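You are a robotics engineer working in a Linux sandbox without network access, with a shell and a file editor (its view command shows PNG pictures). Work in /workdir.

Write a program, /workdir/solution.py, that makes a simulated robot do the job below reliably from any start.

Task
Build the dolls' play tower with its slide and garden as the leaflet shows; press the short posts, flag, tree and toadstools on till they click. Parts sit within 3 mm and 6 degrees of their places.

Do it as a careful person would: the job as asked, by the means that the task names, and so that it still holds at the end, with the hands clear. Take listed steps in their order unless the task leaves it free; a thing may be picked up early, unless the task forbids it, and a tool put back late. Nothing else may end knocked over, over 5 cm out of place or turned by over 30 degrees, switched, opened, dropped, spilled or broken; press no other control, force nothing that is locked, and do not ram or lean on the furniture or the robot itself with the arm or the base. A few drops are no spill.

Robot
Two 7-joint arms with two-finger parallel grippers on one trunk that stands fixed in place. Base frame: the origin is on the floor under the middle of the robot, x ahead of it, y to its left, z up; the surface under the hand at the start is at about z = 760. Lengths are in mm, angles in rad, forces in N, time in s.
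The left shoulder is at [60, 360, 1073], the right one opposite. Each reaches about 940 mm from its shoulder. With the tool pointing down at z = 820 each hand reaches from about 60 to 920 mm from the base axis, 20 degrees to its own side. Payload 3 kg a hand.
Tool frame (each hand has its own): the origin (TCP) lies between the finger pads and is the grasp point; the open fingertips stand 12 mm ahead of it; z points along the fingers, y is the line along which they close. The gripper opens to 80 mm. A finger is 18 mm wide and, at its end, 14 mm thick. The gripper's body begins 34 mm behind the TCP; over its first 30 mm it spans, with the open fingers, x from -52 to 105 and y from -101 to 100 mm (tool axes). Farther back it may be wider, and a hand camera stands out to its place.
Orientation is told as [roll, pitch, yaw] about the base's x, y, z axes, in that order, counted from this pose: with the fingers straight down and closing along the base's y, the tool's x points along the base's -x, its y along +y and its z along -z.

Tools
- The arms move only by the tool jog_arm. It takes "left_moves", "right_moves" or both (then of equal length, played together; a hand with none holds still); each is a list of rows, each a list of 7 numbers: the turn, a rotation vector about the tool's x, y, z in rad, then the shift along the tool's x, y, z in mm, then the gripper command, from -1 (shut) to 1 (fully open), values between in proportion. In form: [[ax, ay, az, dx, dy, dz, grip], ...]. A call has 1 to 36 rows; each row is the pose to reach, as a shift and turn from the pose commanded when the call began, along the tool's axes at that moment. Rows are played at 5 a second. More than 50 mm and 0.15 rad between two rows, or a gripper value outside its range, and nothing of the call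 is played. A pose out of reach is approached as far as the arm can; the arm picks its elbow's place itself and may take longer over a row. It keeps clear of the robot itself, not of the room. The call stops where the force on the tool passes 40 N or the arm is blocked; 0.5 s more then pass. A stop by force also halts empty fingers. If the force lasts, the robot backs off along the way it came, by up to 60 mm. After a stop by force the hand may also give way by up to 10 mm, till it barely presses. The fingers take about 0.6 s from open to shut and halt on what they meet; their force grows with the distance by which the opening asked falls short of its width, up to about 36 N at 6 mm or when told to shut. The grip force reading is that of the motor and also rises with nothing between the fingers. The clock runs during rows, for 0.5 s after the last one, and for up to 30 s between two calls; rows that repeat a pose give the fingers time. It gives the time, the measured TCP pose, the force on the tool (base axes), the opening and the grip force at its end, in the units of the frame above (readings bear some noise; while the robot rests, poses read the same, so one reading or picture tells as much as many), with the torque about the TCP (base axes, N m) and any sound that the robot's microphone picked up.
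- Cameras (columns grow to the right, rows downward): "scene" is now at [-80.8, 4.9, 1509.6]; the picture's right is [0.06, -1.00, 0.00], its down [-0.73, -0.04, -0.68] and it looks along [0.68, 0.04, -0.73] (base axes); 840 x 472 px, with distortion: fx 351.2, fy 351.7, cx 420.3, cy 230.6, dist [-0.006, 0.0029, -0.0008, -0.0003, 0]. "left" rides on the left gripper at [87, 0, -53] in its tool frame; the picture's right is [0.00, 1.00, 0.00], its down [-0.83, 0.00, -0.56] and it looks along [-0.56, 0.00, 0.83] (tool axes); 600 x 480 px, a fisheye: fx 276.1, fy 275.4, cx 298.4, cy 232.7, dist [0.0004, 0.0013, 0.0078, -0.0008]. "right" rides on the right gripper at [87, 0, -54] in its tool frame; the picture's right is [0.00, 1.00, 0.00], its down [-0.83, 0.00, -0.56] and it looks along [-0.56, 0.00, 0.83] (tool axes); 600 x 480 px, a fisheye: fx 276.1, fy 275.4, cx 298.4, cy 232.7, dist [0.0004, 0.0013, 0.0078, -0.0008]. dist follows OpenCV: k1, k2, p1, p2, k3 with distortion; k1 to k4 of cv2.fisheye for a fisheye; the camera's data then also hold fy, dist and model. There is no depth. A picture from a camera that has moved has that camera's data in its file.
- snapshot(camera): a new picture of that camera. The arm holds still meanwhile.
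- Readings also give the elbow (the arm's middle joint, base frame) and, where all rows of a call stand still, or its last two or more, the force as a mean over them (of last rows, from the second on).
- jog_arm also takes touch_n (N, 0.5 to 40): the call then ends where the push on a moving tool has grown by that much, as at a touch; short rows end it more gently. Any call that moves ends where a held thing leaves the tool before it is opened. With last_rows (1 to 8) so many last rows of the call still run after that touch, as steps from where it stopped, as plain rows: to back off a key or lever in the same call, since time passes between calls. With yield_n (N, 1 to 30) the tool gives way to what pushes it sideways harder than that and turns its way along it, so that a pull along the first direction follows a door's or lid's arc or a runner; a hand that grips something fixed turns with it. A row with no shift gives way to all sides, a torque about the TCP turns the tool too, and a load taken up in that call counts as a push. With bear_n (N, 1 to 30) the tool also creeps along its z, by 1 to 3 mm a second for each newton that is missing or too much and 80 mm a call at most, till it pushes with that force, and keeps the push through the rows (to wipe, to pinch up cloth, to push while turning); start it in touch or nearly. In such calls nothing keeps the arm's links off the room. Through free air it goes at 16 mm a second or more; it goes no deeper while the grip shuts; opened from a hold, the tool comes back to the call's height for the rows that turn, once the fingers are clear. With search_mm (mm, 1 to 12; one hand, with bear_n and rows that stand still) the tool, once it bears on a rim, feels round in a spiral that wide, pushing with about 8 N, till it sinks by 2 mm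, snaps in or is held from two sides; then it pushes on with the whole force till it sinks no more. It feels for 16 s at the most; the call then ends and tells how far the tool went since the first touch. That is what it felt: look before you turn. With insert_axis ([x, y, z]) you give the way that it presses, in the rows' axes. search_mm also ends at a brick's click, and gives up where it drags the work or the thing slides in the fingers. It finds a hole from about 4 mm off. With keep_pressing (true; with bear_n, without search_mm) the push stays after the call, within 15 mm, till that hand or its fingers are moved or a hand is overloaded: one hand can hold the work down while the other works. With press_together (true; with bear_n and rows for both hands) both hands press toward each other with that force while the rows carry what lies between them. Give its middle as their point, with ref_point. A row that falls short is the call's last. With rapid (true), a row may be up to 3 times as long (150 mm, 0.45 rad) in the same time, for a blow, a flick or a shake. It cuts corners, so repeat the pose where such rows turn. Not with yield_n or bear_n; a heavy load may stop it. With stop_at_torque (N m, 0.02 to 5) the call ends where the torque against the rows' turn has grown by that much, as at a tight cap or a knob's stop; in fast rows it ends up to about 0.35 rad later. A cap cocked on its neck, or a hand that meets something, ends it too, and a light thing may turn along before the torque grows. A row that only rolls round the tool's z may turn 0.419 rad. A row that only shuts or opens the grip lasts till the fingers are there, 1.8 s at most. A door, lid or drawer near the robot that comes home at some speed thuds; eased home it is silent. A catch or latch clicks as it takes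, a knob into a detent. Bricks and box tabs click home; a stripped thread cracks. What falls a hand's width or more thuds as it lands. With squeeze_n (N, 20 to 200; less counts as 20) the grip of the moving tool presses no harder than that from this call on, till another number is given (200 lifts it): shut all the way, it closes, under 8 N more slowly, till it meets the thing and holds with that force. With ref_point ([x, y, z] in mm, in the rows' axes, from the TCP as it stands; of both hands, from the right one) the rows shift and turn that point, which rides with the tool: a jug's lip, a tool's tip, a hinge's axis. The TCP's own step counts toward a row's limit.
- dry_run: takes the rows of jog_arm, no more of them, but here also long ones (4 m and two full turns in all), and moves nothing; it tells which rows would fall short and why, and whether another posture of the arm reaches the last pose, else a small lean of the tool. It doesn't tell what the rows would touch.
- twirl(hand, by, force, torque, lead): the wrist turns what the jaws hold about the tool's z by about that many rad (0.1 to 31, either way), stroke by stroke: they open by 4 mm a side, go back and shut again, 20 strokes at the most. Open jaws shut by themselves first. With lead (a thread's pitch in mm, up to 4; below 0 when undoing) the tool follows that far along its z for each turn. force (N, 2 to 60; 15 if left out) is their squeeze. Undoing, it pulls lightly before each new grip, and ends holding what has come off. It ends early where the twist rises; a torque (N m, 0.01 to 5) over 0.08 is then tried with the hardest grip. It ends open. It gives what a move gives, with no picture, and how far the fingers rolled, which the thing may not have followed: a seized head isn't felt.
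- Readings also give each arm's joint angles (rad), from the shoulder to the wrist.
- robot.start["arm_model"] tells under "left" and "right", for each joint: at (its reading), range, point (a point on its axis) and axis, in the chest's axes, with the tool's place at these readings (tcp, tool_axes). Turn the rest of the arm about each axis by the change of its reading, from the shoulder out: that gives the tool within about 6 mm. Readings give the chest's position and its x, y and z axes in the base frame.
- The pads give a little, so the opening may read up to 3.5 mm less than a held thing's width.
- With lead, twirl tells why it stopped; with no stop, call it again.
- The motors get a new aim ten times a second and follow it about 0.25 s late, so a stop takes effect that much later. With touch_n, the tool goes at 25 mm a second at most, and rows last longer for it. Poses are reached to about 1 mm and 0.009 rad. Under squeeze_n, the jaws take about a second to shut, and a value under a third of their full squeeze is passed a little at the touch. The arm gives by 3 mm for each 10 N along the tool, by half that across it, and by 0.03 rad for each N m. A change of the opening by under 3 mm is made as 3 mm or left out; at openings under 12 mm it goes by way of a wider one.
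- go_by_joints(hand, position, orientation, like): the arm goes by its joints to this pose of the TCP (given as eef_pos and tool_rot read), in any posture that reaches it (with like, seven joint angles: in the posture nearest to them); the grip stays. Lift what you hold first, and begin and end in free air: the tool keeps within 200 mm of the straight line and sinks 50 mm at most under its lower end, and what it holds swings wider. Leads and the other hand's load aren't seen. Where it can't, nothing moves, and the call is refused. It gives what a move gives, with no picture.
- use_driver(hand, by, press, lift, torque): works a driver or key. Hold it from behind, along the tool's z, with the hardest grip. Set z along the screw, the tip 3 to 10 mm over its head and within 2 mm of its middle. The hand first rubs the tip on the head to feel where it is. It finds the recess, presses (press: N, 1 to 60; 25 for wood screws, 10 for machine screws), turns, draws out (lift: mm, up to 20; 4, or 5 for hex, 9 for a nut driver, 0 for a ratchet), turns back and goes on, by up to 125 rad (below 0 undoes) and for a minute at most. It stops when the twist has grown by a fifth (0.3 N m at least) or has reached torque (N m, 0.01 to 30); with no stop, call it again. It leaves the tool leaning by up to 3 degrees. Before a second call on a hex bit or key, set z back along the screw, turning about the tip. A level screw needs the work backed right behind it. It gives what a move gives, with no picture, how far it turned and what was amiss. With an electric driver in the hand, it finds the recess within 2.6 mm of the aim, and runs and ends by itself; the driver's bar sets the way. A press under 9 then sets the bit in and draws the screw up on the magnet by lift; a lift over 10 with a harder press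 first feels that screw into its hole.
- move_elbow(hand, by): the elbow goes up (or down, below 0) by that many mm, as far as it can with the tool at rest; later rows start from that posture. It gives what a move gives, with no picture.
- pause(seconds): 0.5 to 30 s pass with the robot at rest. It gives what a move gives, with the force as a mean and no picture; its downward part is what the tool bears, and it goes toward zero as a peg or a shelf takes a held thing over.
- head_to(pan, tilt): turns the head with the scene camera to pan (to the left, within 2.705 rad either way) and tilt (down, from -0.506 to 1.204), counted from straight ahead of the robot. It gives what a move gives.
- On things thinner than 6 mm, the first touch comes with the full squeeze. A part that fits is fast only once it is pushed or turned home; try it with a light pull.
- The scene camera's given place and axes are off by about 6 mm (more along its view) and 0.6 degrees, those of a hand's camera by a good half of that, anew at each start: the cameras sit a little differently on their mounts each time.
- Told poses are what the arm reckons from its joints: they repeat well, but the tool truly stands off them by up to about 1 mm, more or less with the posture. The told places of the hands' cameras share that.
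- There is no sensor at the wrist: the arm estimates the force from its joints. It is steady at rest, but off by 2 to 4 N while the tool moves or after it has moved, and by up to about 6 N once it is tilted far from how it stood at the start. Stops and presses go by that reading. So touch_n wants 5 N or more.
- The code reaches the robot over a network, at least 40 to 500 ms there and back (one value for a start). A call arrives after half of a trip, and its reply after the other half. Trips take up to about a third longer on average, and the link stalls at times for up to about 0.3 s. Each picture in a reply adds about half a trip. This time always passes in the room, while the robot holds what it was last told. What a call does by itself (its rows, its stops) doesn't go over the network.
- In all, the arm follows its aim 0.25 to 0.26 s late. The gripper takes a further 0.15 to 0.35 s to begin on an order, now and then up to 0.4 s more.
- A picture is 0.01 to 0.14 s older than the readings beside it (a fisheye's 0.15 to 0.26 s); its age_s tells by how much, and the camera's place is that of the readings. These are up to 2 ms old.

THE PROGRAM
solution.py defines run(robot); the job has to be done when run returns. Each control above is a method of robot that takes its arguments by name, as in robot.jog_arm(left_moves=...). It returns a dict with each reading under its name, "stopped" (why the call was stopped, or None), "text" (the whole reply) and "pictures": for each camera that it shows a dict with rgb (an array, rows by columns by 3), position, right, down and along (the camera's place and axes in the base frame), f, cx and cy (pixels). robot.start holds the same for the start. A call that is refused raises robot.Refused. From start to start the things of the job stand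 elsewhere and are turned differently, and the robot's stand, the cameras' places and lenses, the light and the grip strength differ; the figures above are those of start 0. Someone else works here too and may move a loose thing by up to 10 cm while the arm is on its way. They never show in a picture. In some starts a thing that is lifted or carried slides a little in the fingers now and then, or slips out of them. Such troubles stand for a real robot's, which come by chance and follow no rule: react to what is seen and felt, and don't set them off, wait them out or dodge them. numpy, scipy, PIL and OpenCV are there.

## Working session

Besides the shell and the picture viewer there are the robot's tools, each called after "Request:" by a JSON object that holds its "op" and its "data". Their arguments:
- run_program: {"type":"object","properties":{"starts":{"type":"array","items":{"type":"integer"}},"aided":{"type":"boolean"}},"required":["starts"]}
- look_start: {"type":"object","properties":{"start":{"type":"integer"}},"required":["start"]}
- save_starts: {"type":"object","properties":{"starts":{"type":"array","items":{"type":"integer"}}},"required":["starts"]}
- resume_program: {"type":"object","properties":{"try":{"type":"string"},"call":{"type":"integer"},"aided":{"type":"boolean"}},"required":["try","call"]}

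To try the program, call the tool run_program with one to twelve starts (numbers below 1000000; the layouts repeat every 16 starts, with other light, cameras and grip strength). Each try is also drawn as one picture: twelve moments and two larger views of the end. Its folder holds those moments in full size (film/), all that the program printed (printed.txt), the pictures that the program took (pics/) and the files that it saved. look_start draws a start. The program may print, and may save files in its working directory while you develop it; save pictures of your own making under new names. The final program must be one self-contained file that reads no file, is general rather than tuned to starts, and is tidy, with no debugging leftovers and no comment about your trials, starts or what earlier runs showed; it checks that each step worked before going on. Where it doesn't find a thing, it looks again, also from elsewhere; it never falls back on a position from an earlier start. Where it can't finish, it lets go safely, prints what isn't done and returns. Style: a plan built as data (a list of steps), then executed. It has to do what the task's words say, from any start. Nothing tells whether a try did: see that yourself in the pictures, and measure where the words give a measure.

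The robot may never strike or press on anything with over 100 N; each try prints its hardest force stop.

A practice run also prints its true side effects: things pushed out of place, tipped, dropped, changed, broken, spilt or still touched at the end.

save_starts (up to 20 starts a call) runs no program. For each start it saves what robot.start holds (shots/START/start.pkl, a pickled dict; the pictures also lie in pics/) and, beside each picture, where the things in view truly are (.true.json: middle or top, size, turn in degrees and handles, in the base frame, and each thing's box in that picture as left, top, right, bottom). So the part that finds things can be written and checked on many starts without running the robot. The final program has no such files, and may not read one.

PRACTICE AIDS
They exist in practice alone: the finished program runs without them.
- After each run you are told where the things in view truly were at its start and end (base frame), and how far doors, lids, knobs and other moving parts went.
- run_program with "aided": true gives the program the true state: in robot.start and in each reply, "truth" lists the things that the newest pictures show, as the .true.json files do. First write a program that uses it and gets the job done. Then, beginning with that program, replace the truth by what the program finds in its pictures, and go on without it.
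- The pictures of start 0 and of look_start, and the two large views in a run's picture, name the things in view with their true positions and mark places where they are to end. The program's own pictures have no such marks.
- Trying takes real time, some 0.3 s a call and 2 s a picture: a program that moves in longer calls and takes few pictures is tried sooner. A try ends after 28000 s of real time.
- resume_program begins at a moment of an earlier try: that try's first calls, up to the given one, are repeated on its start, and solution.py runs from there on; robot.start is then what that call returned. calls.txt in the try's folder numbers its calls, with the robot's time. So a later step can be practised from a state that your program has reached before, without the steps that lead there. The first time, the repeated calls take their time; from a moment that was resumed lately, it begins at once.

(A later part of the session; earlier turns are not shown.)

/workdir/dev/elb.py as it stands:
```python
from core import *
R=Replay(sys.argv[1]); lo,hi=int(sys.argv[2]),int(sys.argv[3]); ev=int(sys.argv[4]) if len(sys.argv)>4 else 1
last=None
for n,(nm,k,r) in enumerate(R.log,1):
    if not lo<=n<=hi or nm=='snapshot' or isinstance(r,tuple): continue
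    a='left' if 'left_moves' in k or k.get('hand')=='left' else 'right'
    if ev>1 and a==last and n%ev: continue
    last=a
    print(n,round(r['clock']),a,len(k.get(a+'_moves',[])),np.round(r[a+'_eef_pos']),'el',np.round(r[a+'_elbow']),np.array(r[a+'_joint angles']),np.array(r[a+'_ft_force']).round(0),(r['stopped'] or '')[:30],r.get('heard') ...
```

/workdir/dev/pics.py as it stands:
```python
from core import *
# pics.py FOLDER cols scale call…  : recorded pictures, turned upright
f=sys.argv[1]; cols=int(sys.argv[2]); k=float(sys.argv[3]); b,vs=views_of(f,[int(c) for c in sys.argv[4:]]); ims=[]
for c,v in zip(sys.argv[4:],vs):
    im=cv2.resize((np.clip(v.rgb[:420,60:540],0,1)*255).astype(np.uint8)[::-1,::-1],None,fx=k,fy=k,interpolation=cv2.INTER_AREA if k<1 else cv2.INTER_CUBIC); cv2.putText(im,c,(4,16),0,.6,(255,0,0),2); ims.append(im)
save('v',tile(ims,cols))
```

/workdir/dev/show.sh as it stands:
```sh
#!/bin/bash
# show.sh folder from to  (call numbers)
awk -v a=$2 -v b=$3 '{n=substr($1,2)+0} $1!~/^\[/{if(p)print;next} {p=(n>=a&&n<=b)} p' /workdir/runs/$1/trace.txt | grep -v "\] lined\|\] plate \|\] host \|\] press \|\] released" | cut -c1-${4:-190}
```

Request:
{"op": "run_program", "data": {"starts": [26,27,28,30,31,20], "aided": true}}

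```text
start 26: the program ran to its end; ended at 1389 s after 580 calls; force stops 0; side effects: none; picture: runs/020_start26/film.png
truly, at the start (base frame, mm): tower lawn plate middle [599.0, 48.0, 770.0], turned -91.0 degrees; toy sandpit middle [713.0, -256.0, 773.0], turned -93.0 degrees; tall post middle [550.0, 354.0, 808.0], turned -90.0 degrees; tall post middle [550.0, 310.0, 808.0], turned -90.0 degrees; tall post middle [550.0, 266.0, 808.0], turned -90.0 degrees; tall post middle [550.0, 222.0, 808.0], turned -90.0 degrees; tower deck middle [638.0, 318.0, 776.0], turned -90.0 degrees; slide chute middle [805.0, -216.0, 804.0], turned -93.0 degrees; toy ladder middle [717.0, -166.0, 804.0], turned 87.0 degrees; toy railing middle [638.0, 224.0, 787.0], turned 0.0 degrees; toy railing middle [776.0, 224.0, 787.0], turned 0.0 degrees; tower roof middle [776.0, 316.0, 794.0], turned -90.0 degrees; short post middle [505.0, 354.0, 804.0], turned -90.0 degrees; short post middle [505.0, 310.0, 804.0], turned -90.0 degrees; short post middle [505.0, 266.0, 804.0], turned -90.0 degrees; short post middle [505.0, 222.0, 804.0], turned -90.0 degrees
truly, at the end (base frame, mm): tower lawn plate middle [594.0, 45.0, 770.0], turned -90.0 degrees; toy sandpit middle [616.0, 83.0, 777.0], turned 90.0 degrees; tall post middle [559.0, 340.0, 808.0], turned -90.0 degrees; tall post middle [559.0, 296.0, 808.0], turned -90.0 degrees; tall post middle [558.0, 252.0, 808.0], turned -90.0 degrees; tall post middle [557.0, 208.0, 808.0], turned -91.0 degrees; tower deck middle [616.0, 83.0, 829.0], turned 0.0 degrees; slide chute middle [616.0, -19.0, 808.0], turned -90.0 degrees; toy ladder middle [616.0, 146.0, 808.0], turned 90.0 degrees; toy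 railing middle [737.0, 191.0, 773.0], turned -153.0 degrees; toy railing middle [573.0, 83.0, 847.0], turned -90.0 degrees; tower roof middle [416.0, -29.0, 790.0], turned -90.0 degrees; short post middle [656.0, 43.0, 809.0], turned -135.0 degrees; short post middle [576.0, 43.0, 809.0], turned -60.0 degrees; short post middle [656.0, 123.0, 809.0], turned -91.0 degrees; short post middle [576.0, 123.0, 809.0], turned -90.0 degrees
sandpit: not where it was: ladder
DROPS {'ladder': 0.45, 'deck': 0.75, 'railing 2': 0.63, 'roof': 0.55} NOCLICK {'short post 4', 'short post 1'}
deck: the held thing left the tool (emulated)
ladder: the held thing left the tool (emulated)
ladder: the arm fell short
railing 2: the held thing left the tool (emulated)
railing 2: the hand met something
railing 2: the hand met something
railing 2: the hand met something
railing 2: the hand met something
railing 2: the hand met something
railing 2: the hand met something
railing 2: the hand met something
railing 2: the railing does not show clearly
railing 2: the hand met something
railing 2: the hand met something
railing 2: the hand met something
railing 2: not where it was: tall post
railing 2: the hand met something
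railing 2: not where it was: tall post
Stopped: railing 2 did not work
Not done: railing 2, tall post 1, tall post 2, tall post 3, tall post 4, roof, trunk, flag, toadstool 1, toadstool 2, crown
calls 580 real s 1742 cpu s 183

start 27: the program ran to its end; ended at 2027 s after 699 calls; force stops 0; side effects: none; picture: runs/020_start27/film.png
truly, at the start (base frame, mm): tower lawn plate middle [525.0, -73.0, 770.0], turned -8.0 degrees; toy sandpit middle [711.0, -347.0, 773.0], turned -93.0 degrees; tall post middle [550.0, 254.0, 808.0], turned -90.0 degrees; tall post middle [550.0, 210.0, 808.0], turned -90.0 degrees; tall post middle [550.0, 166.0, 808.0], turned -90.0 degrees; tall post middle [550.0, 122.0, 808.0], turned -90.0 degrees; tower deck middle [638.0, 218.0, 776.0], turned -90.0 degrees; slide chute middle [803.0, -307.0, 804.0], turned -93.0 degrees; toy ladder middle [715.0, -257.0, 804.0], turned 87.0 degrees; toy railing middle [638.0, 124.0, 787.0], turned 0.0 degrees; toy railing middle [776.0, 124.0, 787.0], turned 0.0 degrees; tower roof middle [776.0, 216.0, 794.0], turned -90.0 degrees; short post middle [505.0, 254.0, 804.0], turned -90.0 degrees; short post middle [505.0, 210.0, 804.0], turned -90.0 degrees; short post middle [505.0, 166.0, 804.0], turned -90.0 degrees; short post middle [505.0, 122.0, 804.0], turned -90.0 degrees
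truly, at the end (base frame, mm): tower lawn plate middle [520.0, -77.0, 770.0], turned -8.0 degrees; toy sandpit middle [485.0, -50.0, 777.0], turned 172.0 degrees; tall post middle [530.0, -16.0, 878.0], turned 171.0 degrees; tall post middle [451.0, -5.0, 878.0], turned -68.0 degrees; tall post middle [440.0, -84.0, 878.0], turned -98.0 degrees; tall post middle [520.0, -95.0, 878.0], turned -82.0 degrees; tower deck middle [486.0, -50.0, 829.0], turned 82.0 degrees; slide chute middle [586.0, -63.0, 808.0], turned -8.0 degrees; toy ladder middle [423.0, -41.0, 808.0], turned 172.0 degrees; toy railing middle [492.0, -7.0, 847.0], turned -8.0 degrees; toy railing middle [480.0, -92.0, 847.0], turned -7.0 degrees; tower roof middle [485.0, -50.0, 944.0], turned -98.0 degrees; short post middle [520.0, -95.0, 809.0], turned 157.0 degrees; short post middle [451.0, -5.0, 809.0], turned -83.0 degrees; short post middle [441.0, -84.0, 809.0], turned -8.0 degrees; toy flag middle [517.0, -223.0, 784.0], turned -60.0 degrees
DROPS {'railing 1': 0.61, 'tall post 2': 0.07, 'flag': 0.65, 'crown': 0.07} NOCLICK {'short post 4', 'toadstool 2'}
slide: not where it was: slide
railing 1: the held thing left the tool (emulated)
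tall post 2: the held thing left the tool (emulated)
flag: the held thing left the tool (emulated)
flag: no hand can bring the part to its place
flag: no hand can bring the part to its place
flag: no hand can bring the part to its place
flag: no hand can bring the part to its place
flag: no hand can bring the part to its place
flag: no hand can bring the part to its place
flag: no hand can bring the part to its place
flag: no hand can bring the part to its place
flag: no hand can bring the part to its place
flag: no hand can bring the part to its place
flag: no hand can bring the part to its place
flag: no hand can bring the part to its place
flag: no hand can bring the part to its place
flag: no hand can bring the part to its place
Stopped: flag did not work
Not done: flag, toadstool 1, toadstool 2, crown
calls 699 real s 2504 cpu s 250

start 28: the program ran to its end; ended at 1775 s after 737 calls; force stops 0; side effects: none; picture: runs/020_start28/film.png
truly, at the start (base frame, mm): tower lawn plate middle [658.0, -42.0, 770.0], turned -9.0 degrees; toy sandpit middle [803.0, -325.0, 773.0], turned -91.0 degrees; tall post middle [646.0, 246.0, 808.0], turned -91.0 degrees; tall post middle [646.0, 202.0, 808.0], turned -91.0 degrees; tall post middle [645.0, 158.0, 808.0], turned -91.0 degrees; tall post middle [645.0, 114.0, 808.0], turned -91.0 degrees; tower deck middle [734.0, 209.0, 776.0], turned -91.0 degrees; slide chute middle [893.0, -282.0, 804.0], turned -91.0 degrees; toy ladder middle [804.0, -234.0, 804.0], turned 89.0 degrees; toy railing middle [733.0, 115.0, 787.0], turned -1.0 degrees; toy railing middle [871.0, 113.0, 787.0], turned -1.0 degrees; tower roof middle [872.0, 205.0, 794.0], turned -91.0 degrees; short post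 middle [601.0, 247.0, 804.0], turned -91.0 degrees; short post middle [601.0, 203.0, 804.0], turned -91.0 degrees; short post middle [600.0, 159.0, 804.0], turned -91.0 degrees; short post middle [600.0, 115.0, 804.0], turned -91.0 degrees
truly, at the end (base frame, mm): tower lawn plate middle [648.0, -43.0, 770.0], turned -9.0 degrees; toy sandpit middle [614.0, -16.0, 777.0], turned 81.0 degrees; tall post middle [648.0, -61.0, 878.0], turned 156.0 degrees; tall post middle [581.0, 30.0, 878.0], turned 155.0 degrees; tall post middle [569.0, -49.0, 878.0], turned -83.0 degrees; tall post middle [660.0, 18.0, 878.0], turned 179.0 degrees; tower deck middle [614.0, -16.0, 829.0], turned 81.0 degrees; slide chute middle [714.0, -33.0, 808.0], turned -10.0 degrees; toy ladder middle [552.0, -6.0, 808.0], turned 171.0 degrees; toy railing middle [608.0, -58.0, 847.0], turned 171.0 degrees; toy railing middle [621.0, 26.0, 847.0], turned -9.0 degrees; tower roof middle [614.0, -16.0, 944.0], turned -99.0 degrees; short post middle [648.0, -61.0, 809.0], turned -24.0 degrees; short post middle [581.0, 30.0, 809.0], turned -84.0 degrees; short post middle [569.0, -49.0, 809.0], turned -84.0 degrees; toy flag middle [621.0, -17.0, 985.0], turned -8.0 degrees
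DROPS {'short post 4': 0.65, 'tall post 2': 0.79, 'railing 2': 0.22, 'flag': 0.19} NOCLICK {'toadstool 1', 'trunk'}
short post 4: the held thing left the tool (emulated)
slide: not where it was: railing
railing 2: not where it was: railing
railing 2: the held thing left the tool (emulated)
tall post 2: the held thing left the tool (emulated)
trunk: the trunk does not sit in its place
flag: the held thing left the tool (emulated)
The play tower is built.
calls 737 real s 2400 cpu s 111

start 30: the program ran to its end; ended at 3225 s after 1241 calls; force stops 0; side effects: none; picture: runs/020_start30/film.png
truly, at the start (base frame, mm): tower lawn plate middle [672.0, 34.0, 770.0], turned -88.0 degrees; toy sandpit middle [805.0, -252.0, 773.0], turned -90.0 degrees; tall post middle [650.0, 354.0, 808.0], turned -90.0 degrees; tall post middle [650.0, 310.0, 808.0], turned -90.0 degrees; tall post middle [650.0, 266.0, 808.0], turned -90.0 degrees; tall post middle [650.0, 222.0, 808.0], turned -90.0 degrees; tower deck middle [738.0, 318.0, 776.0], turned -90.0 degrees; slide chute middle [895.0, -208.0, 804.0], turned -90.0 degrees; toy ladder middle [805.0, -162.0, 804.0], turned 90.0 degrees; toy railing middle [738.0, 224.0, 787.0], turned 0.0 degrees; toy railing middle [876.0, 224.0, 787.0], turned 0.0 degrees; tower roof middle [876.0, 316.0, 794.0], turned -90.0 degrees; short post middle [605.0, 354.0, 804.0], turned -90.0 degrees; short post middle [605.0, 310.0, 804.0], turned -90.0 degrees; short post middle [605.0, 266.0, 804.0], turned -90.0 degrees; short post middle [605.0, 222.0, 804.0], turned -90.0 degrees
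truly, at the end (base frame, mm): tower lawn plate middle [667.0, 32.0, 770.0], turned -87.0 degrees; toy sandpit middle [688.0, 70.0, 777.0], turned -87.0 degrees; tall post middle [650.0, 29.0, 878.0], turned -154.0 degrees; tall post middle [730.0, 33.0, 878.0], turned -131.0 degrees; tall post middle [646.0, 109.0, 878.0], turned -73.0 degrees; tower deck middle [687.0, 70.0, 829.0], turned 93.0 degrees; slide chute middle [410.0, 23.0, 772.0], turned 75.0 degrees; toy ladder middle [685.0, 133.0, 808.0], turned 93.0 degrees; toy railing middle [645.0, 69.0, 847.0], turned -87.0 degrees; toy railing middle [730.0, 73.0, 847.0], turned -87.0 degrees; tower roof middle [688.0, 70.0, 944.0], turned -87.0 degrees; short post middle [726.0, 113.0, 809.0], turned -88.0 degrees; short post middle [730.0, 33.0, 809.0], turned -60.0 degrees; short post middle [650.0, 29.0, 809.0], turned -162.0 degrees; short post middle [646.0, 109.0, 809.0], turned -163.0 degrees; toy flag middle [688.0, 64.0, 985.0], turned -85.0 degrees
DROPS {'crown': 0.94, 'deck': 0.06, 'roof': 0.46, 'tall post 3': 0.7} NOCLICK {'trunk', 'short post 1'}
deck: the held thing left the tool (emulated)
tall post 3: the held thing left the tool (emulated)
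tall post 4: the tall post does not show clearly
tall post 4: the tall post does not show clearly
tall post 4: the tall post does not show clearly
tall post 4: no hand can bring the part to its place
tall post 4: the tall post does not show clearly
tall post 4: the arm fell short
roof: the held thing left the tool (emulated)
crown: the held thing left the tool (emulated)
Stopped: slide did not work
Not done: slide
calls 1241 real s 4098 cpu s 214

start 31: the program ran to its end; ended at 2142 s after 864 calls; force stops 0; side effects: none; picture: runs/020_start31/film.png
truly, at the start (base frame, mm): tower lawn plate middle [623.0, -64.0, 770.0], turned -93.0 degrees; toy sandpit middle [770.0, -355.0, 773.0], turned -89.0 degrees; tall post middle [600.0, 254.0, 808.0], turned -90.0 degrees; tall post middle [600.0, 210.0, 808.0], turned -90.0 degrees; tall post middle [600.0, 166.0, 808.0], turned -90.0 degrees; tall post middle [600.0, 122.0, 808.0], turned -90.0 degrees; tower deck middle [688.0, 218.0, 776.0], turned -90.0 degrees; slide chute middle [859.0, -310.0, 804.0], turned -89.0 degrees; toy ladder middle [769.0, -265.0, 804.0], turned 91.0 degrees; toy railing middle [688.0, 124.0, 787.0], turned 0.0 degrees; toy railing middle [826.0, 124.0, 787.0], turned 0.0 degrees; tower roof middle [826.0, 216.0, 794.0], turned -90.0 degrees; short post middle [555.0, 254.0, 804.0], turned -90.0 degrees; short post middle [555.0, 210.0, 804.0], turned -90.0 degrees; short post middle [555.0, 166.0, 804.0], turned -90.0 degrees; short post middle [555.0, 122.0, 804.0], turned -90.0 degrees
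truly, at the end (base frame, mm): tower lawn plate middle [621.0, -63.0, 770.0], turned -93.0 degrees; toy sandpit middle [645.0, -27.0, 777.0], turned 87.0 degrees; tall post middle [600.0, 254.0, 808.0], turned -90.0 degrees; tall post middle [600.0, 210.0, 808.0], turned -72.0 degrees; tall post middle [591.0, 163.0, 810.0], turned -78.0 degrees; tall post middle [600.0, 122.0, 808.0], turned -90.0 degrees; tower deck middle [418.0, 84.0, 764.0], turned -45.0 degrees; slide chute middle [859.0, -310.0, 804.0], turned -89.0 degrees; toy ladder middle [415.0, -84.0, 800.0], turned -1.0 degrees; toy railing middle [688.0, 117.0, 787.0], turned 0.0 degrees; toy railing middle [826.0, 124.0, 787.0], turned 0.0 degrees; tower roof middle [826.0, 216.0, 794.0], turned -90.0 degrees; short post middle [683.0, -69.0, 809.0], turned -138.0 degrees; short post middle [603.0, -64.0, 809.0], turned -79.0 degrees; short post middle [687.0, 11.0, 809.0], turned -152.0 degrees; short post middle [607.0, 15.0, 809.0], turned -93.0 degrees
DROPS {'trunk': 0.07, 'ladder': 0.55, 'deck': 0.43, 'toadstool 2': 0.55} NOCLICK {'short post 3', 'flag'}
short post 2: not where it was: railing
deck: the held thing left the tool (emulated)
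Stopped: deck did not work
Not done: deck, ladder, slide, railing 1, railing 2, tall post 1, tall post 2, tall post 3, tall post 4, roof, trunk, flag, toadstool 1, toadstool 2, crown
calls 864 real s 2255 cpu s 172

start 20: the program ran to its end; ended at 1621 s after 763 calls; force stops 0; side effects: none; picture: runs/020_start20/film.png
truly, at the start (base frame, mm): tower lawn plate middle [630.0, -60.0, 770.0], turned -90.0 degrees; toy sandpit middle [758.0, -362.0, 773.0], turned -91.0 degrees; tall post middle [600.0, 254.0, 808.0], turned -90.0 degrees; tall post middle [600.0, 210.0, 808.0], turned -90.0 degrees; tall post middle [600.0, 166.0, 808.0], turned -90.0 degrees; tall post middle [600.0, 122.0, 808.0], turned -90.0 degrees; tower deck middle [688.0, 218.0, 776.0], turned -90.0 degrees; slide chute middle [849.0, -319.0, 804.0], turned -91.0 degrees; toy ladder middle [760.0, -271.0, 804.0], turned 89.0 degrees; toy railing middle [688.0, 124.0, 787.0], turned 0.0 degrees; toy railing middle [826.0, 124.0, 787.0], turned 0.0 degrees; tower roof middle [826.0, 216.0, 794.0], turned -90.0 degrees; short post middle [555.0, 254.0, 804.0], turned -90.0 degrees; short post middle [555.0, 210.0, 804.0], turned -90.0 degrees; short post middle [555.0, 166.0, 804.0], turned -90.0 degrees; short post middle [555.0, 122.0, 804.0], turned -90.0 degrees
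truly, at the end (base frame, mm): tower lawn plate middle [623.0, -62.0, 770.0], turned -88.0 degrees; toy sandpit middle [644.0, -23.0, 777.0], turned 91.0 degrees; tall post middle [685.0, -62.0, 878.0], turned -28.0 degrees; tall post middle [605.0, -64.0, 878.0], turned -178.0 degrees; tall post middle [682.0, 18.0, 878.0], turned -73.0 degrees; tall post middle [603.0, 16.0, 878.0], turned -104.0 degrees; tower deck middle [644.0, -23.0, 829.0], turned 92.0 degrees; slide chute middle [647.0, -124.0, 808.0], turned -88.0 degrees; toy ladder middle [641.0, 40.0, 808.0], turned 92.0 degrees; toy railing middle [687.0, -22.0, 847.0], turned 92.0 degrees; toy railing middle [601.0, -24.0, 847.0], turned 92.0 degrees; tower roof middle [644.0, -23.0, 944.0], turned -178.0 degrees; short post middle [683.0, 18.0, 809.0], turned -89.0 degrees; short post middle [605.0, -64.0, 809.0], turned -119.0 degrees; short post middle [603.0, 16.0, 809.0], turned -89.0 degrees; toy flag middle [644.0, -30.0, 985.0], turned -86.0 degrees
DROPS {'slide': 0.61, 'toadstool 2': 0.26, 'tall post 4': 0.39, 'short post 1': 0.56} NOCLICK {'flag', 'toadstool 1'}
short post 1: the held thing left the tool (emulated)
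short post 4: the arm fell short
short post 4: the arm fell short
short post 4: the arm fell short
short post 4: the arm fell short
short post 4: the arm fell short
short post 4: the arm fell short
short post 4: the arm fell short
short post 4: the arm fell short
slide: the held thing left the tool (emulated)
tall post 3: the tall post clings to a finger
tall post 4: the held thing left the tool (emulated)
toadstool 2: the held thing left the tool (emulated)
The play tower is built.
calls 763 real s 2195 cpu s 126
```

```bash
cd /workdir && grep -n "state\|TROUBLE" runs/020_start20/trace.txt | sed -n 1,16p | cut -c1-100; a=$(grep "state short post 4" runs/020_start20/trace.txt | sed 's/\[\([0-9]*\)\].*/\1/'); dev/show.sh 020_start20 $a $((a+40)) 220 | grep -v "^chest\|^head\|allow" | head -50
```

```text
3:[52] state sandpit
31:[94] state short post 1
35:[104] TROUBLE the held thing left the tool (emulated)
58:[144] state short post 2
79:[166] state short post 3
101:[188] state short post 4
119:[216] TROUBLE the arm fell short
126:[219] TROUBLE the arm fell short
133:[222] TROUBLE the arm fell short
140:[225] TROUBLE the arm fell short
161:[251] TROUBLE the arm fell short
169:[254] TROUBLE the arm fell short
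177:[257] TROUBLE the arm fell short
185:[260] TROUBLE the arm fell short
207:[288] state deck
227:[308] state ladder
[188] placed short post 3 [ 0.39 -0.32  0.26] [-0.03  0.23 -0.18] 0.93 0.96 432 plate [627.14 -61.35 760.  ]
[188] state short post 4
[188] == short post None left 23 32 (0, 0, 25) 32.9
[192] part [0.79 0.17 0.14 0.   0.   0.  ] 0.89 1.0 525
[197] hold [ 0.5 -0.1  0. ] [ 0.5  0.  -0. ] 0.98 1.00 296 
[197] off [ 1.27 -0.3  50.01] 0.3
[199] hold [ 0.4 -0.1  0. ] [ 0.5 -0.  -0.1] 0.97 1.00 294 
[199] off [-0.11  0.09 14.15] 0.2
[201] hold [ 0.4 -0.1  0.1] [ 0.3  0.  -0. ] 0.96 1.00 289 
[201] off [-0.13 -0.02  3.93] 0.2
[202] sunk [-0.87 -0.17 -1.63] [ 1.3  0.5 -0.1]
[213] still there short post
[213] == short post short post 4 right 20 72 (0, 0, 50) 9.9
[216] short 235.50783822049902 0.012228360322889646 can: row 19 (row 19: the arm would meet the other arm; short by 8.0 mm and 0.017 rad)
[216] TROUBLE the arm fell short
[218] == short post short post 4 right 20 72 (0, 0, 67) 10.6
[219] short 229.98883498369318 0.016520993574388815 ched as far as the arm can: row 1 (row 1: the arm would meet the other arm; short by 25.0 mm and 0.017 rad)
[219] TROUBLE the arm fell short
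[221] == short post short post 4 right 20 72 (0, 0, 50) 12.9
[222] short 234.2533687429964 0.016520993574388815 ached as far as the arm can: row 1 (row 1: the arm would meet the other arm; short by 9.0 mm and 0.017 rad)
[222] TROUBLE the arm fell short
[224] == short post short post 4 right 20 72 (0, 0, 67) 13.6
[225] short 229.98883498369318 0.016520993574388815 ched as far as the arm can: row 1 (row 1: the arm would meet the other arm; short by 25.0 mm and 0.017 rad)
[225] TROUBLE the arm fell short
[227] == short post None left 24 68 (0, 0, 50) 11.3
```

```bash
cd /workdir && grep "state\|TROUBLE\|DROP" runs/020_start30/trace.txt | cut -c1-90 | tail -32; grep "slide" runs/020_start30/trace.txt | cut -c1-170 | head -30
```

```text
[297] state railing 1
[324] state railing 2
[347] state tall post 1
[373] state tall post 2
[396] state tall post 3
[404] DROP tall post 3 [652.85  87.58 958.05]
[406] TROUBLE the held thing left the tool (emulated)
[450] state tall post 4
[455] TROUBLE the tall post does not show clearly
[473] TROUBLE the tall post does not show clearly
[492] TROUBLE the tall post does not show clearly
[505] TROUBLE no hand can bring the part to its place
[520] TROUBLE the tall post does not show clearly
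[544] TROUBLE the arm fell short
[567] state roof
[577] DROP roof [860.   294.2  971.82]
[579] TROUBLE the held thing left the tool (emulated)
[621] state trunk
[671] state flag
[692] state toadstool 1
[720] state toadstool 2
[747] state crown
[755] DROP crown [621.92 -61.13 882.92]
[757] TROUBLE the held thing left the tool (emulated)
[821] state sandpit
[821] state short post 1
[821] state short post 2
[821] state short post 3
[821] state short post 4
[821] state deck
[821] state ladder
[821] state slide
[269] state slide
[269] == slide slide right 13 0 (-34, -23.75, 69) 8.3
[297] placed slide [ 0.56 -0.2   1.75] [-0.18  0.05  0.69] 0.84 0.91 581 plate [670.59  35.84 760.  ]
[808] placed slide [0. 0. 0.] [0. 0. 0.] 0.0 0.0 0 plate [668.7   31.78 760.  ]
[813] placed slide [0. 0. 0.] [0. 0. 0.] 0.0 0.0 0 plate [668.24  32.09 760.  ]
[821] placed slide [0. 0. 0.] [0. 0. 0.] 0.0 0.0 0 plate [668.36  31.49 760.  ]
[821] state slide
[846] locate slide [784. 132. 794.] | 485 [780. 188. 810.] 149 0.81 0.91 | 483 [780. 188. 810.] 148 0.81 0.91 | 481 [780. 188. 810.] 148 0.80 0.91
[846] == slide None left 32 None None 0.5
[869] locate slide [431.  21. 787.] | 897 [431.  50. 804.] 148 0.84 0.94 | 896 [431.  50. 804.] 148 0.84 0.94 | 894 [431.  50. 804.] 148 0.84 0.94
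[869] == slide None right 32 None None 0.0
[894] still there slide
[894] == slide None right 32 None None 0.0
[920] still there slide
[920] == slide None right 32 None None 0.0
[949] still there slide
[949] == slide None right 32 None None 0.0
[974] still there slide
[974] == slide None right 32 None None 0.0
[999] still there slide
[999] == slide None right 32 None None 0.0
[1024] still there slide
[1024] == slide None right 32 None None 0.0
[1050] still there slide
[1050] == slide None right 32 None None 0.0
[1075] still there slide
[1075] == slide None right 32 None None 0.0
[1100] still there slide
[1100] == slide None right 32 None None 0.0
[1126] still there slide
```

```bash
cd /workdir && dev/show.sh 020_start30 404 620 175 | grep -v "^chest\|^head\|allow\|\] off \|\] hold " | head -70; cd dev; python elb.py 020_start20 203 218 | cut -c1-170
```

```text
[404] DROP tall post 3 [652.85  87.58 958.05]
[405] heard thud
[406] TROUBLE the held thing left the tool (emulated)
[426] locate tall post [697.  25. 846.] | 590 [704.  92. 842.] 91 0.82 1.00 | 499 [705.  90. 840.] 87 0.84 1.00 | 495 [710.   6. 842.] 91 0.76 0.99
[426] == tall post tall post 3 left 0 0 (0, 0, 62) 0.1
[431] part [ 0.02  0.01 -0.02 -0.   -0.   -0.  ] 0.78 0.99 341
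[444] sunk [-0.46 -0.62 -0.4 ] [-1.1 -0.1  1.8]
[450] placed tall post 3 [ 0.5  -0.13 -0.7 ] [-0.17  0.25 -0.32] 0.8 1.0 242 plate [671.11  34.77 760.  ]
[450] state tall post 4
[450] == tall post tall post 4 right 27 64 (0, 0, 72) 22.6
[455] unsure tall post 0.21 0.55 180 10
[455] part [-2.75  0.81  0.04 -0.   -0.   -0.02] 0.39 0.68 130
[455] TROUBLE the tall post does not show clearly
[464] elbow left 40 [ 339.  358. 1243.] [ 307.  293. 1276.] 0.9 [-0.23  0.85  0.9   1.41 -0.67  1.21 -1.19] [ 0.17  0.65  0.31  1.44 -0.21  1.08 -1.42]
[467] still there tall post
[467] == tall post tall post 4 right 27 64 (0, 0, 72) 24.8
[473] unsure tall post 0.23 0.46 188 10
[473] part [-2.61 -1.06 -0.08  0.    0.   -0.03] 0.4 0.65 138
[473] TROUBLE the tall post does not show clearly
[478] elbow left 35 [ 329.  330. 1256.] [ 299.  281. 1281.] 0.2 [-0.12  0.79  0.84  1.45 -0.61  1.17  1.67] [ 0.19  0.64  0.39  1.48 -0.26  1.07  1.49]
[483] elbow left 36 [ 334.  350. 1250.] [ 306.  292. 1277.] 0.2 [-0.18  0.81  0.82  1.42 -0.61  1.18 -1.22] [ 0.17  0.65  0.3   1.44 -0.2   1.08 -1.42]
[486] still there tall post
[486] == tall post tall post 4 right 27 64 (0, 0, 72) 32.0
[492] unsure tall post 0.27 0.54 194 10
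[492] part [-2.47  0.77  0.   -0.   -0.   -0.03] 0.43 0.69 139
[492] TROUBLE the tall post does not show clearly
[497] elbow left 37 [ 331.  333. 1253.] [ 301.  283. 1280.] 0.6 [-0.13  0.81  0.86  1.45 -0.63  1.18  1.68] [ 0.18  0.65  0.4   1.47 -0.27  1.08  1.5 ]
[502] elbow left 36 [ 334.  351. 1250.] [ 310.  301. 1275.] 0.6 [-0.19  0.81  0.83  1.42 -0.62  1.18 -1.21] [ 0.11  0.67  0.39  1.44 -0.26  1.09 -1.39]
[505] still there tall post
[505] TROUBLE no hand can bring the part to its place
[514] still there tall post
[514] == tall post tall post 4 right 27 64 (0, 0, 72) 34.9
[520] unsure tall post 0.3 0.58 194 10
[520] part [-2.54  0.23 -0.   -0.   -0.   -0.03] 0.42 0.67 136
[520] TROUBLE the tall post does not show clearly
[523] elbow right 32 [ 274. -166. 1225.] [ 306. -237. 1249.] 3.3 [ 0.92  0.88 -0.69  1.45  1.14  1.08 -1.81] [ 0.48  0.75 -0.07  1.49  0.67  0.84 -1.64]
[526] elbow left 43 [ 225.  135. 1242.] [ 258.  204. 1281.] 0.3 [-1.96 -0.87  2.17  1.44  0.74  1.22  0.98] [-2.35 -0.64  2.76  1.48  0.25  1.07  1.22]
[533] still there tall post
[533] == tall post None right 31 32 (0, 0, 72) 43.7
[536] elbow left 50 [ -99.  548. 1287.] [ -94.  457. 1344.] 0.8 [-2.52  1.01  2.29  2.53 -0.69  1.45  0.63] [-2.85  0.78  2.5   2.56 -0.45  1.28  0.4 ]
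[540] part [-2.12  0.4   0.09  0.    0.   -0.03] 0.98 1.0 481
[544] short 15.204988424462805 0.01422347371512584 s: [0.646, 0.716, 0.3, 1.637, -0.539, 1.328, -0.372]
right_elbow: [258.0, -180.1, 1260.1]
[544] TROUBLE the arm fell short
[546] short 14.080127840328723 0.0022360679029641488 ht_joint angles: [0.646, 0.709, 0.3, 1.646, -0.539, 1.325, -0.372]
right_elbow: [258.2, -181.1, 1262.0]
[546] => tall post 4 21.4
[548] elbow right 34 [ 344. -370. 1234.] [ 309. -287. 1272.] 1.0 [-0.27  0.89  0.92  1.64  0.67  0.39 -1.69] [ 0.19  0.67  0.29  1.58  1.27  0.67 -1.95]
[557] sunk [ 0.74 -0.06 12.88] [ 1.  -3.6  1. ]
[559] sunk [ 0.46 -0.36 12.78] [ 0.4 -1.   2. ]
[560] search 2 [ 1.18  1.86 -3.14] stopped in row 2 (right hand): it sank and bears again, or is held from two sides; the commanded pose is now the measured one
[561] sunk [ 1.5   2.63 -3.02] [-0.8 -0.7  0.7]
[567] placed tall post 4 [-0.19  0.18  1.45] [0.14 0.02 0.28] 0.68 0.99 421 plate [669.55  34.98 760.  ]
[567] state roof
[567] == roof roof left 16 16 (0, 0, 45) 1.2
[570] elbow left 40 [ 335.  241. 1204.] [ 337.  283. 1228.] 0.9 [-2.54 -0.97  2.35  1.33  0.81  0.86 -0.32] [-2.74 -0.84  2.68  1.36  0.46  0.76 -0.17]
[573] part [-1.72  0.73 -0.16 -0.   -0.   -0.  ] 0.88 1.0 1011
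[577] DROP roof [860.   294.2  971.82]
[578] heard thud
[579] TROUBLE the held thing left the tool (emulated)
[583] elbow left 47 [ 327.  239. 1217.] [ 326.  300. 1252.] 0.6 [-2.48 -0.95  2.17  1.18  0.83  1.09 -0.26] [-2.81 -0.75  2.78  1.21  0.27  0.94 -0.04]
[585] elbow left 50 [ 368.  270. 1132.] [ 370.  286. 1146.] 0.5 [-2.67 -1.21  2.3   0.81  0.79  1.36  1.11] [-2.77 -1.12  2.61  0.83  0.49  1.28  1.19]
[588] elbow left 46 [ 371.  286. 1139.] [ 372.  300. 1150.] 0.2 [-2.72 -1.18  2.35  0.82  0.72  1.44 -0.22] [-2.82 -1.11  2.61  0.83  0.48  1.39 -0.15]
[591] elbow left 49 [ 374.  295. 1134.] [ 374.  311. 1147.] 0.5 [-2.75 -1.2   2.32  0.82  0.77  1.35 -1.75] [-2.86 -1.12  2.62  0.84  0.48  1.28 -1.68]
[594] elbow left 45 [ 362.  263. 1152.] [ 363.  283. 1169.] 0.5 [-2.65 -1.14  2.35  0.99  0.76  1.09 -3.24] [-2.76 -1.05  2.61  1.01  0.49  1.02 -3.15]
[595] still there roof
[595] == roof roof left 16 16 (0, 0, 45) 0.5
[597] elbow left 58 [ 315.  186. 1178.] [ 323.  272. 1246.] 0.3 [-2.3  -1.12  2.02  1.42  1.16  0.99 -0.44] [-2.68 -0.78  2.67  1.48  0.45  0.7  -0.16]
[600] part [-0.1  -0.17 -0.58 -0.   -0.   -0.  ] 0.82 1.0 957
[604] elbow left 46 [ 352.  230. 1140.] [ 362.  290. 1175.] 0.9 [-2.54 -1.18  2.35  1.22  0.94  0.79 -0.32] [-2.83 -1.01  2.83  1.27  0.35  0.62 -0.07]
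203 460 left 2 [431.  70. 776.] el [ 300.  274. 1277.] [ 0.19  0.67  0.5   2.02 -0.4   1.14  0.18] [1. 1. 0.]  
204 462 left 5 [448.  53. 814.] el [ 292.  272. 1285.] [ 0.2   0.63  0.52  1.94 -0.36  1.24  0.15] [ 2. -0. -1.]  
206 467 left 18 [391.  66. 900.] el [ 122.  305. 1389.] [0.25 0.   0.48 2.58 0.01 0.56 1.36] [ 0. -0. -1.]  
208 471 left 14 [402.  98. 902.] el [ 122.  310. 1390.] [ 0.23 -0.01  0.43  2.57 -0.01  0.67  0.  ] [-0. -2. -3.]  
210 475 left 16 [435. 111. 900.] el [ 134.  314. 1388.] [ 0.2   0.02  0.38  2.56 -0.    0.57 -1.55] [ 0. -0. -1.]  
212 479 left 16 [426.  79. 904.] el [ 125.  310. 1389.] [ 0.24 -0.    0.41  2.64 -0.09  0.33 -2.89] [ 2. -1. -2.]  
214 488 left 36 [ 382.  469. 1101.] el [ -23.  210. 1351.] [-0.86 -0.78  0.45  2.62  0.34  1.25 -0.67] [ 2. -0. -1.]  
215 490 left 6 [ 379.  520. 1100.] el [  19.  208. 1359.] [-1.05 -0.72  0.51  2.57  0.34  1.24 -0.31] [ 1. -1. -0.]  
216 496 right 29 [ 325.  169. 1103.] el [ 113. -229. 1367.] [ 1.15  0.19  0.06  1.73 -0.33  1.37  2.08] [ 2. -1.  2.]  
217 497 right 2 [ 326.  169. 1102.] el [ 113. -229. 1367.] [ 1.15  0.19  0.06  1.73 -0.33  1.37  2.07] [0. 0. 0.]  
```

```bash
cd /workdir/dev && python pics.py 020_start30 4 0.7 402 410 455 473 520 545 560 566 600 808 846 869
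```

```text
(no output)
```

View /workdir/pics/v.png

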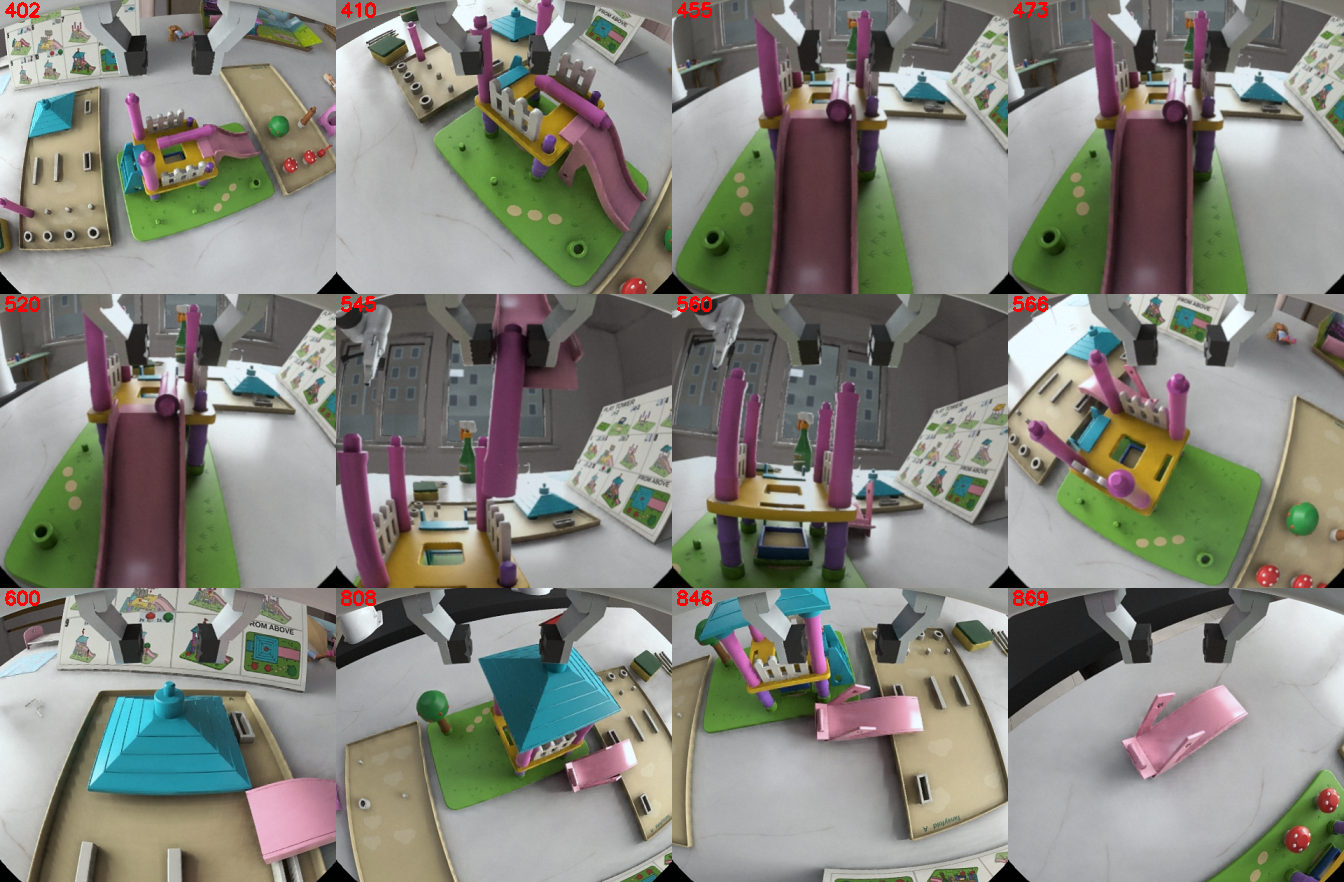

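```bash
cd /workdir && f() { dev/show.sh $1 $2 $3 165 | grep -v "^chest\|^head\|allow\|\] off \|\] hold \|\] elbow" | head -$4; }; for s in 26 27 31; do grep "DROP" runs/020_start$s/trace.txt | tail -1; done; a=$(grep "DROP railing" runs/020_start26/trace.txt | sed 's/\[\([0-9]*\)\].*/\1/'); f 020_start26 $a 600 42; echo; a=$(grep "DROP flag" runs/020_start27/trace.txt | sed 's/\[\([0-9]*\)\].*/\1/'); f 020_start27 $a 700 10; echo; a=$(grep "DROP deck" runs/020_start31/trace.txt | sed 's/\[\([0-9]*\)\].*/\1/'); f 020_start31 $a 700 26
```

```text
[417] DROP railing 2 [649.41 151.31 882.5 ]
[551] DROP flag [ 513.87 -217.33 1023.5 ]
[214] DROP deck [647.78 147.57 898.57]
[417] DROP railing 2 [649.41 151.31 882.5 ]
[419] TROUBLE the held thing left the tool (emulated)
[439] locate railing [729. 198. 781.] | 709 [741. 183. 778.] 100 0.71 0.95 | 707 [741. 183. 778.] 100 0.71 0.95 | 706 [741. 183. 778.] 101 0.71 0.94
[439] == roof None left 0 0 (0, 0, 45) 0.6
[443] part [-0.08  0.06  0.16 -0.    0.   -0.  ] 1.0 1.0 1205
[453] sunk [-1.61 -1.12  1.  ] [1.2 2.5 1.7]
[456] == railing None left 18 None None 0.7
[460] part [ 0.47  0.31 -0.38  0.    0.   -0.02] 0.49 0.89 527
[461] touched 7.5 [0.  1.5 2.1]
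[462] touched 7.7 [0.7 1.8 1.8]
[462] TROUBLE the hand met something
[465] == railing None left 26 None None 1.4
[469] part [ 0.24 -1.25  0.08  0.    0.    0.04] 0.54 0.85 524
[470] touched 7.7 [1.1 2.  2.1]
[471] touched 7.5 [0.  0.6 2.7]
[471] TROUBLE the hand met something
[474] == railing None left 18 None None 1.5
[478] part [ 0.13 -0.31 -0.94  0.   -0.   -0.05] 0.5 0.9 526
[479] touched 8.5 [1.2 1.6 1.6]
[480] touched 8.3 [1.3 1.3 1.8]
[480] TROUBLE the hand met something
[483] == railing None left 26 None None 1.1
[487] part [-0.44 -0.95  0.08  0.   -0.    0.03] 0.54 0.87 555
[488] touched 8.2 [-0.5  0.3  2.8]
[489] touched 8.7 [0.  3.3 2. ]
[489] TROUBLE the hand met something
[492] == railing None left 0 None None 3.4
[496] part [ 2.08  0.11 -0.16  0.   -0.   -0.02] 0.62 0.9 742
[497] touched 8.5 [0.4 3.  1.7]
[498] touched 8.1 [1.5 1.5 0.8]
[498] TROUBLE the hand met something
[501] == railing None left 18 None None 0.6
[505] part [ 0.75 -0.9  -0.16  0.   -0.   -0.03] 0.49 0.89 516
[506] touched 8.4 [0.9 3.2 2.6]
[507] touched 8.4 [-0.3  2.5  2.8]
[507] TROUBLE the hand met something
[510] == railing None left 26 None None 1.8
[514] unsure railing 0.42 0.79 538 5
[514] part [-0.62  0.74  0.25  0.   -0.    0.06] 0.53 0.88 524
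[515] touched 9.3 [0.2 0.8 2.1]
[516] touched 8.1 [-0.1  1.7  2.3]
[517] touched 8.0 [0.4 1.4 1.5]

[551] DROP flag [ 513.87 -217.33 1023.5 ]
[552] heard thud
[553] TROUBLE the held thing left the tool (emulated)
[564] still there flag
[564] == toadstool None right 0 0 (0, 0, 18) 5.4
[568] part [-0.02 -0.01 -0.   -0.    0.    0.01] 0.86 0.96 249
[578] sunk [0.72 0.59 0.03] [0.6 1.1 0.2]
[581] TROUBLE no hand can bring the part to its place
[589] still there flag
[589] TROUBLE no hand can bring the part to its place

[214] DROP deck [647.78 147.57 898.57]
[216] TROUBLE the held thing left the tool (emulated)
[219] unsure tall post 0.5 0.54 210 6
[219] unsure tall post 0.03 0.03 185 6
[219] unsure tall post 0.15 0.17 147 7
[219] elsewhere railing [ 2.28 69.61  0.08] 0.4 0.72 0.85
[244] locate railing [897.  94. 785.] | 8 [916.  90. 774.] 90 0.13 0.40 | 8 [899.  84. 792.] 65 0.16 0.40 | 5 [901.  87. 781.] 77 0.14 0.29
[244] locate railing [697. 117. 790.] | 187 [689. 124. 767.] 22 0.53 0.64 | 118 [689. 130. 769.] 31 0.40 0.62 | 56 [689. 107. 803.] 148 0.32 0.50
[244] elsewhere tall post [  0.19 -88.93   0.04] 0.28 0.48 0.72
[254] locate tall post [594. 132. 833.] | 291 [600. 122. 764.] 0 0.64 0.75 | 223 [600. 122. 764.] 0 0.64 0.75 | 181 [601. 122. 846.] 179 0.58 0.74
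[254] unsure railing 0.39 0.63 167 8
[264] locate tall post [599. 208. 804.] | 11 [600. 210. 764.] 0 0.61 0.93 | 4 [600. 209. 844.] 177 0.36 0.32 | 3 [600. 210. 853.] 180 0.21 0.26
[284] locate tall post [598. 214. 826.] | 33 [599. 209. 844.] 179 0.73 0.89 | 29 [599. 209. 764.] 0 0.77 0.91 | 29 [600. 210. 844.] 179 0.59 0.77
[293] locate tall post [526. 221. 766.] | 0 [518. 216. 753.] 34 0.04 0.11 | 0 [566. 217. 809.] 141 0.02 0.05 | 0 [500. 215. 790.] 91 0.02 0.04
[311] locate tall post [596. 185. 804.] | 23 [583. 158. 843.] 164 0.29 0.47 | 15 [600. 166. 768.] 17 0.24 0.41 | 14 [597. 203. 775.] 35 0.24 0.43
[335] locate tall post [590. 155. 797.] | 54 [601. 166. 766.] 15 0.40 0.52 | 48 [581. 160. 845.] 165 0.38 0.51 | 11 [581. 162. 845.] 150 0.21 0.42
[346] locate tall post [ 678. -203.  893.] | 0 [ 646. -191.  891.] 72 0.00 0.00 | 0 [ 654. -211.  877.] 53 0.00 0.00 | 0 [ 646. -215.  904.] 90 0.00 0.00
[372] locate tall post [ 847. -243.  842.] | 11 [ 857. -277.  864.] 141 0.21 0.59 | 9 [ 875. -255.  827.] 39 0.19 0.45 | 8 [ 827. -233.  796.] 37 0.19 0.56
[384] locate tall post [ 777. -204.  903.] | 0 [ 809. -193.  940.] 138 0.06 0.10 | 0 [ 824. -204.  920.] 117 0.06 0.10 | 0 [ 816. -197.  932.] 119 0.06 0.10
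[412] locate tall post [ 644. -449.  794.] | 43 [ 650. -437.  859.] 172 0.43 0.81 | 43 [ 659. -431.  775.] 6 0.42 0.81 | 33 [ 621. -439.  850.] 151 0.35 0.81
[421] locate tall post [ 642. -441.  816.] | 45 [ 659. -432.  778.] 6 0.42 0.84 | 44 [ 650. -434.  858.] 173 0.42 0.83 | 37 [ 656. -434.  873.] 151 0.34 0.82
[430] locate tall post [ 853. -335.  796.] | 112 [ 842. -297.  815.] 124 0.61 0.97 | 89 [ 870. -368.  761.] 54 0.63 0.98 | 55 [ 844. -371.  782.] 91 0.49 0.81
[439] still there tall post
[459] locate deck [566. 316. 773.] | 8 [566. 319. 754.] 63 0.17 0.18 | 5 [581. 324. 771.] 117 0.15 0.15 | 4 [560. 321. 756.] 60 0.12 0.16
[459] locate deck [632. 155. 807.] | 600 [633. 155. 797.] 55 0.61 0.76 | 597 [639. 159. 802.] 125 0.61 0.76 | 34 [647. 155. 792.] 123 0.25 0.57
[493] locate deck [646. 136. 816.] | 241 [640. 159. 812.] 132 0.52 0.63 | 226 [635. 156. 807.] 48 0.51 0.62 | 96 [630. 152. 801.] 56 0.38 0.61
```

```bash
cd /workdir/dev && python pics.py 020_start26 4 0.7 435 439 460 496 && cp ../pics/v.png /tmp/a.png && python pics.py 020_start27 4 0.7 558 560 562 564 && cp ../pics/v.png /tmp/b.png && python pics.py 020_start31 4 0.7 219 238 244 860 && python -c "
import cv2,numpy as np
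cv2.imwrite('/workdir/pics/v.png',np.vstack([cv2.imread(f) for f in ('/tmp/a.png','/tmp/b.png','/workdir/pics/v.png')]))"; cd ..; dev/show.sh 020_start31 493 864 150 | grep "==\|locate deck\|still" | head -12
```

```text
[493] locate deck [646. 136. 816.] | 241 [640. 159. 812.] 132 0.52 0.63 | 226 [635. 156. 807.] 48 0.51 0.62 | 96 [630. 152. 801.] 56 0.38 0.61
[493] == deck None left 47 8 (0, 34, 4) 60.9
[521] still there deck
[521] == deck None left 0 0 (0, 34, 4) 54.4
[546] still there deck
[546] == deck None left 0 0 (0, 34, 4) 52.2
[571] still there deck
[571] == deck None left 0 0 (0, 34, 4) 57.5
[596] still there deck
[596] == deck None left 0 0 (0, 34, 4) 54.3
[621] still there deck
[621] == deck None left 0 0 (0, 34, 4) 56.7
```

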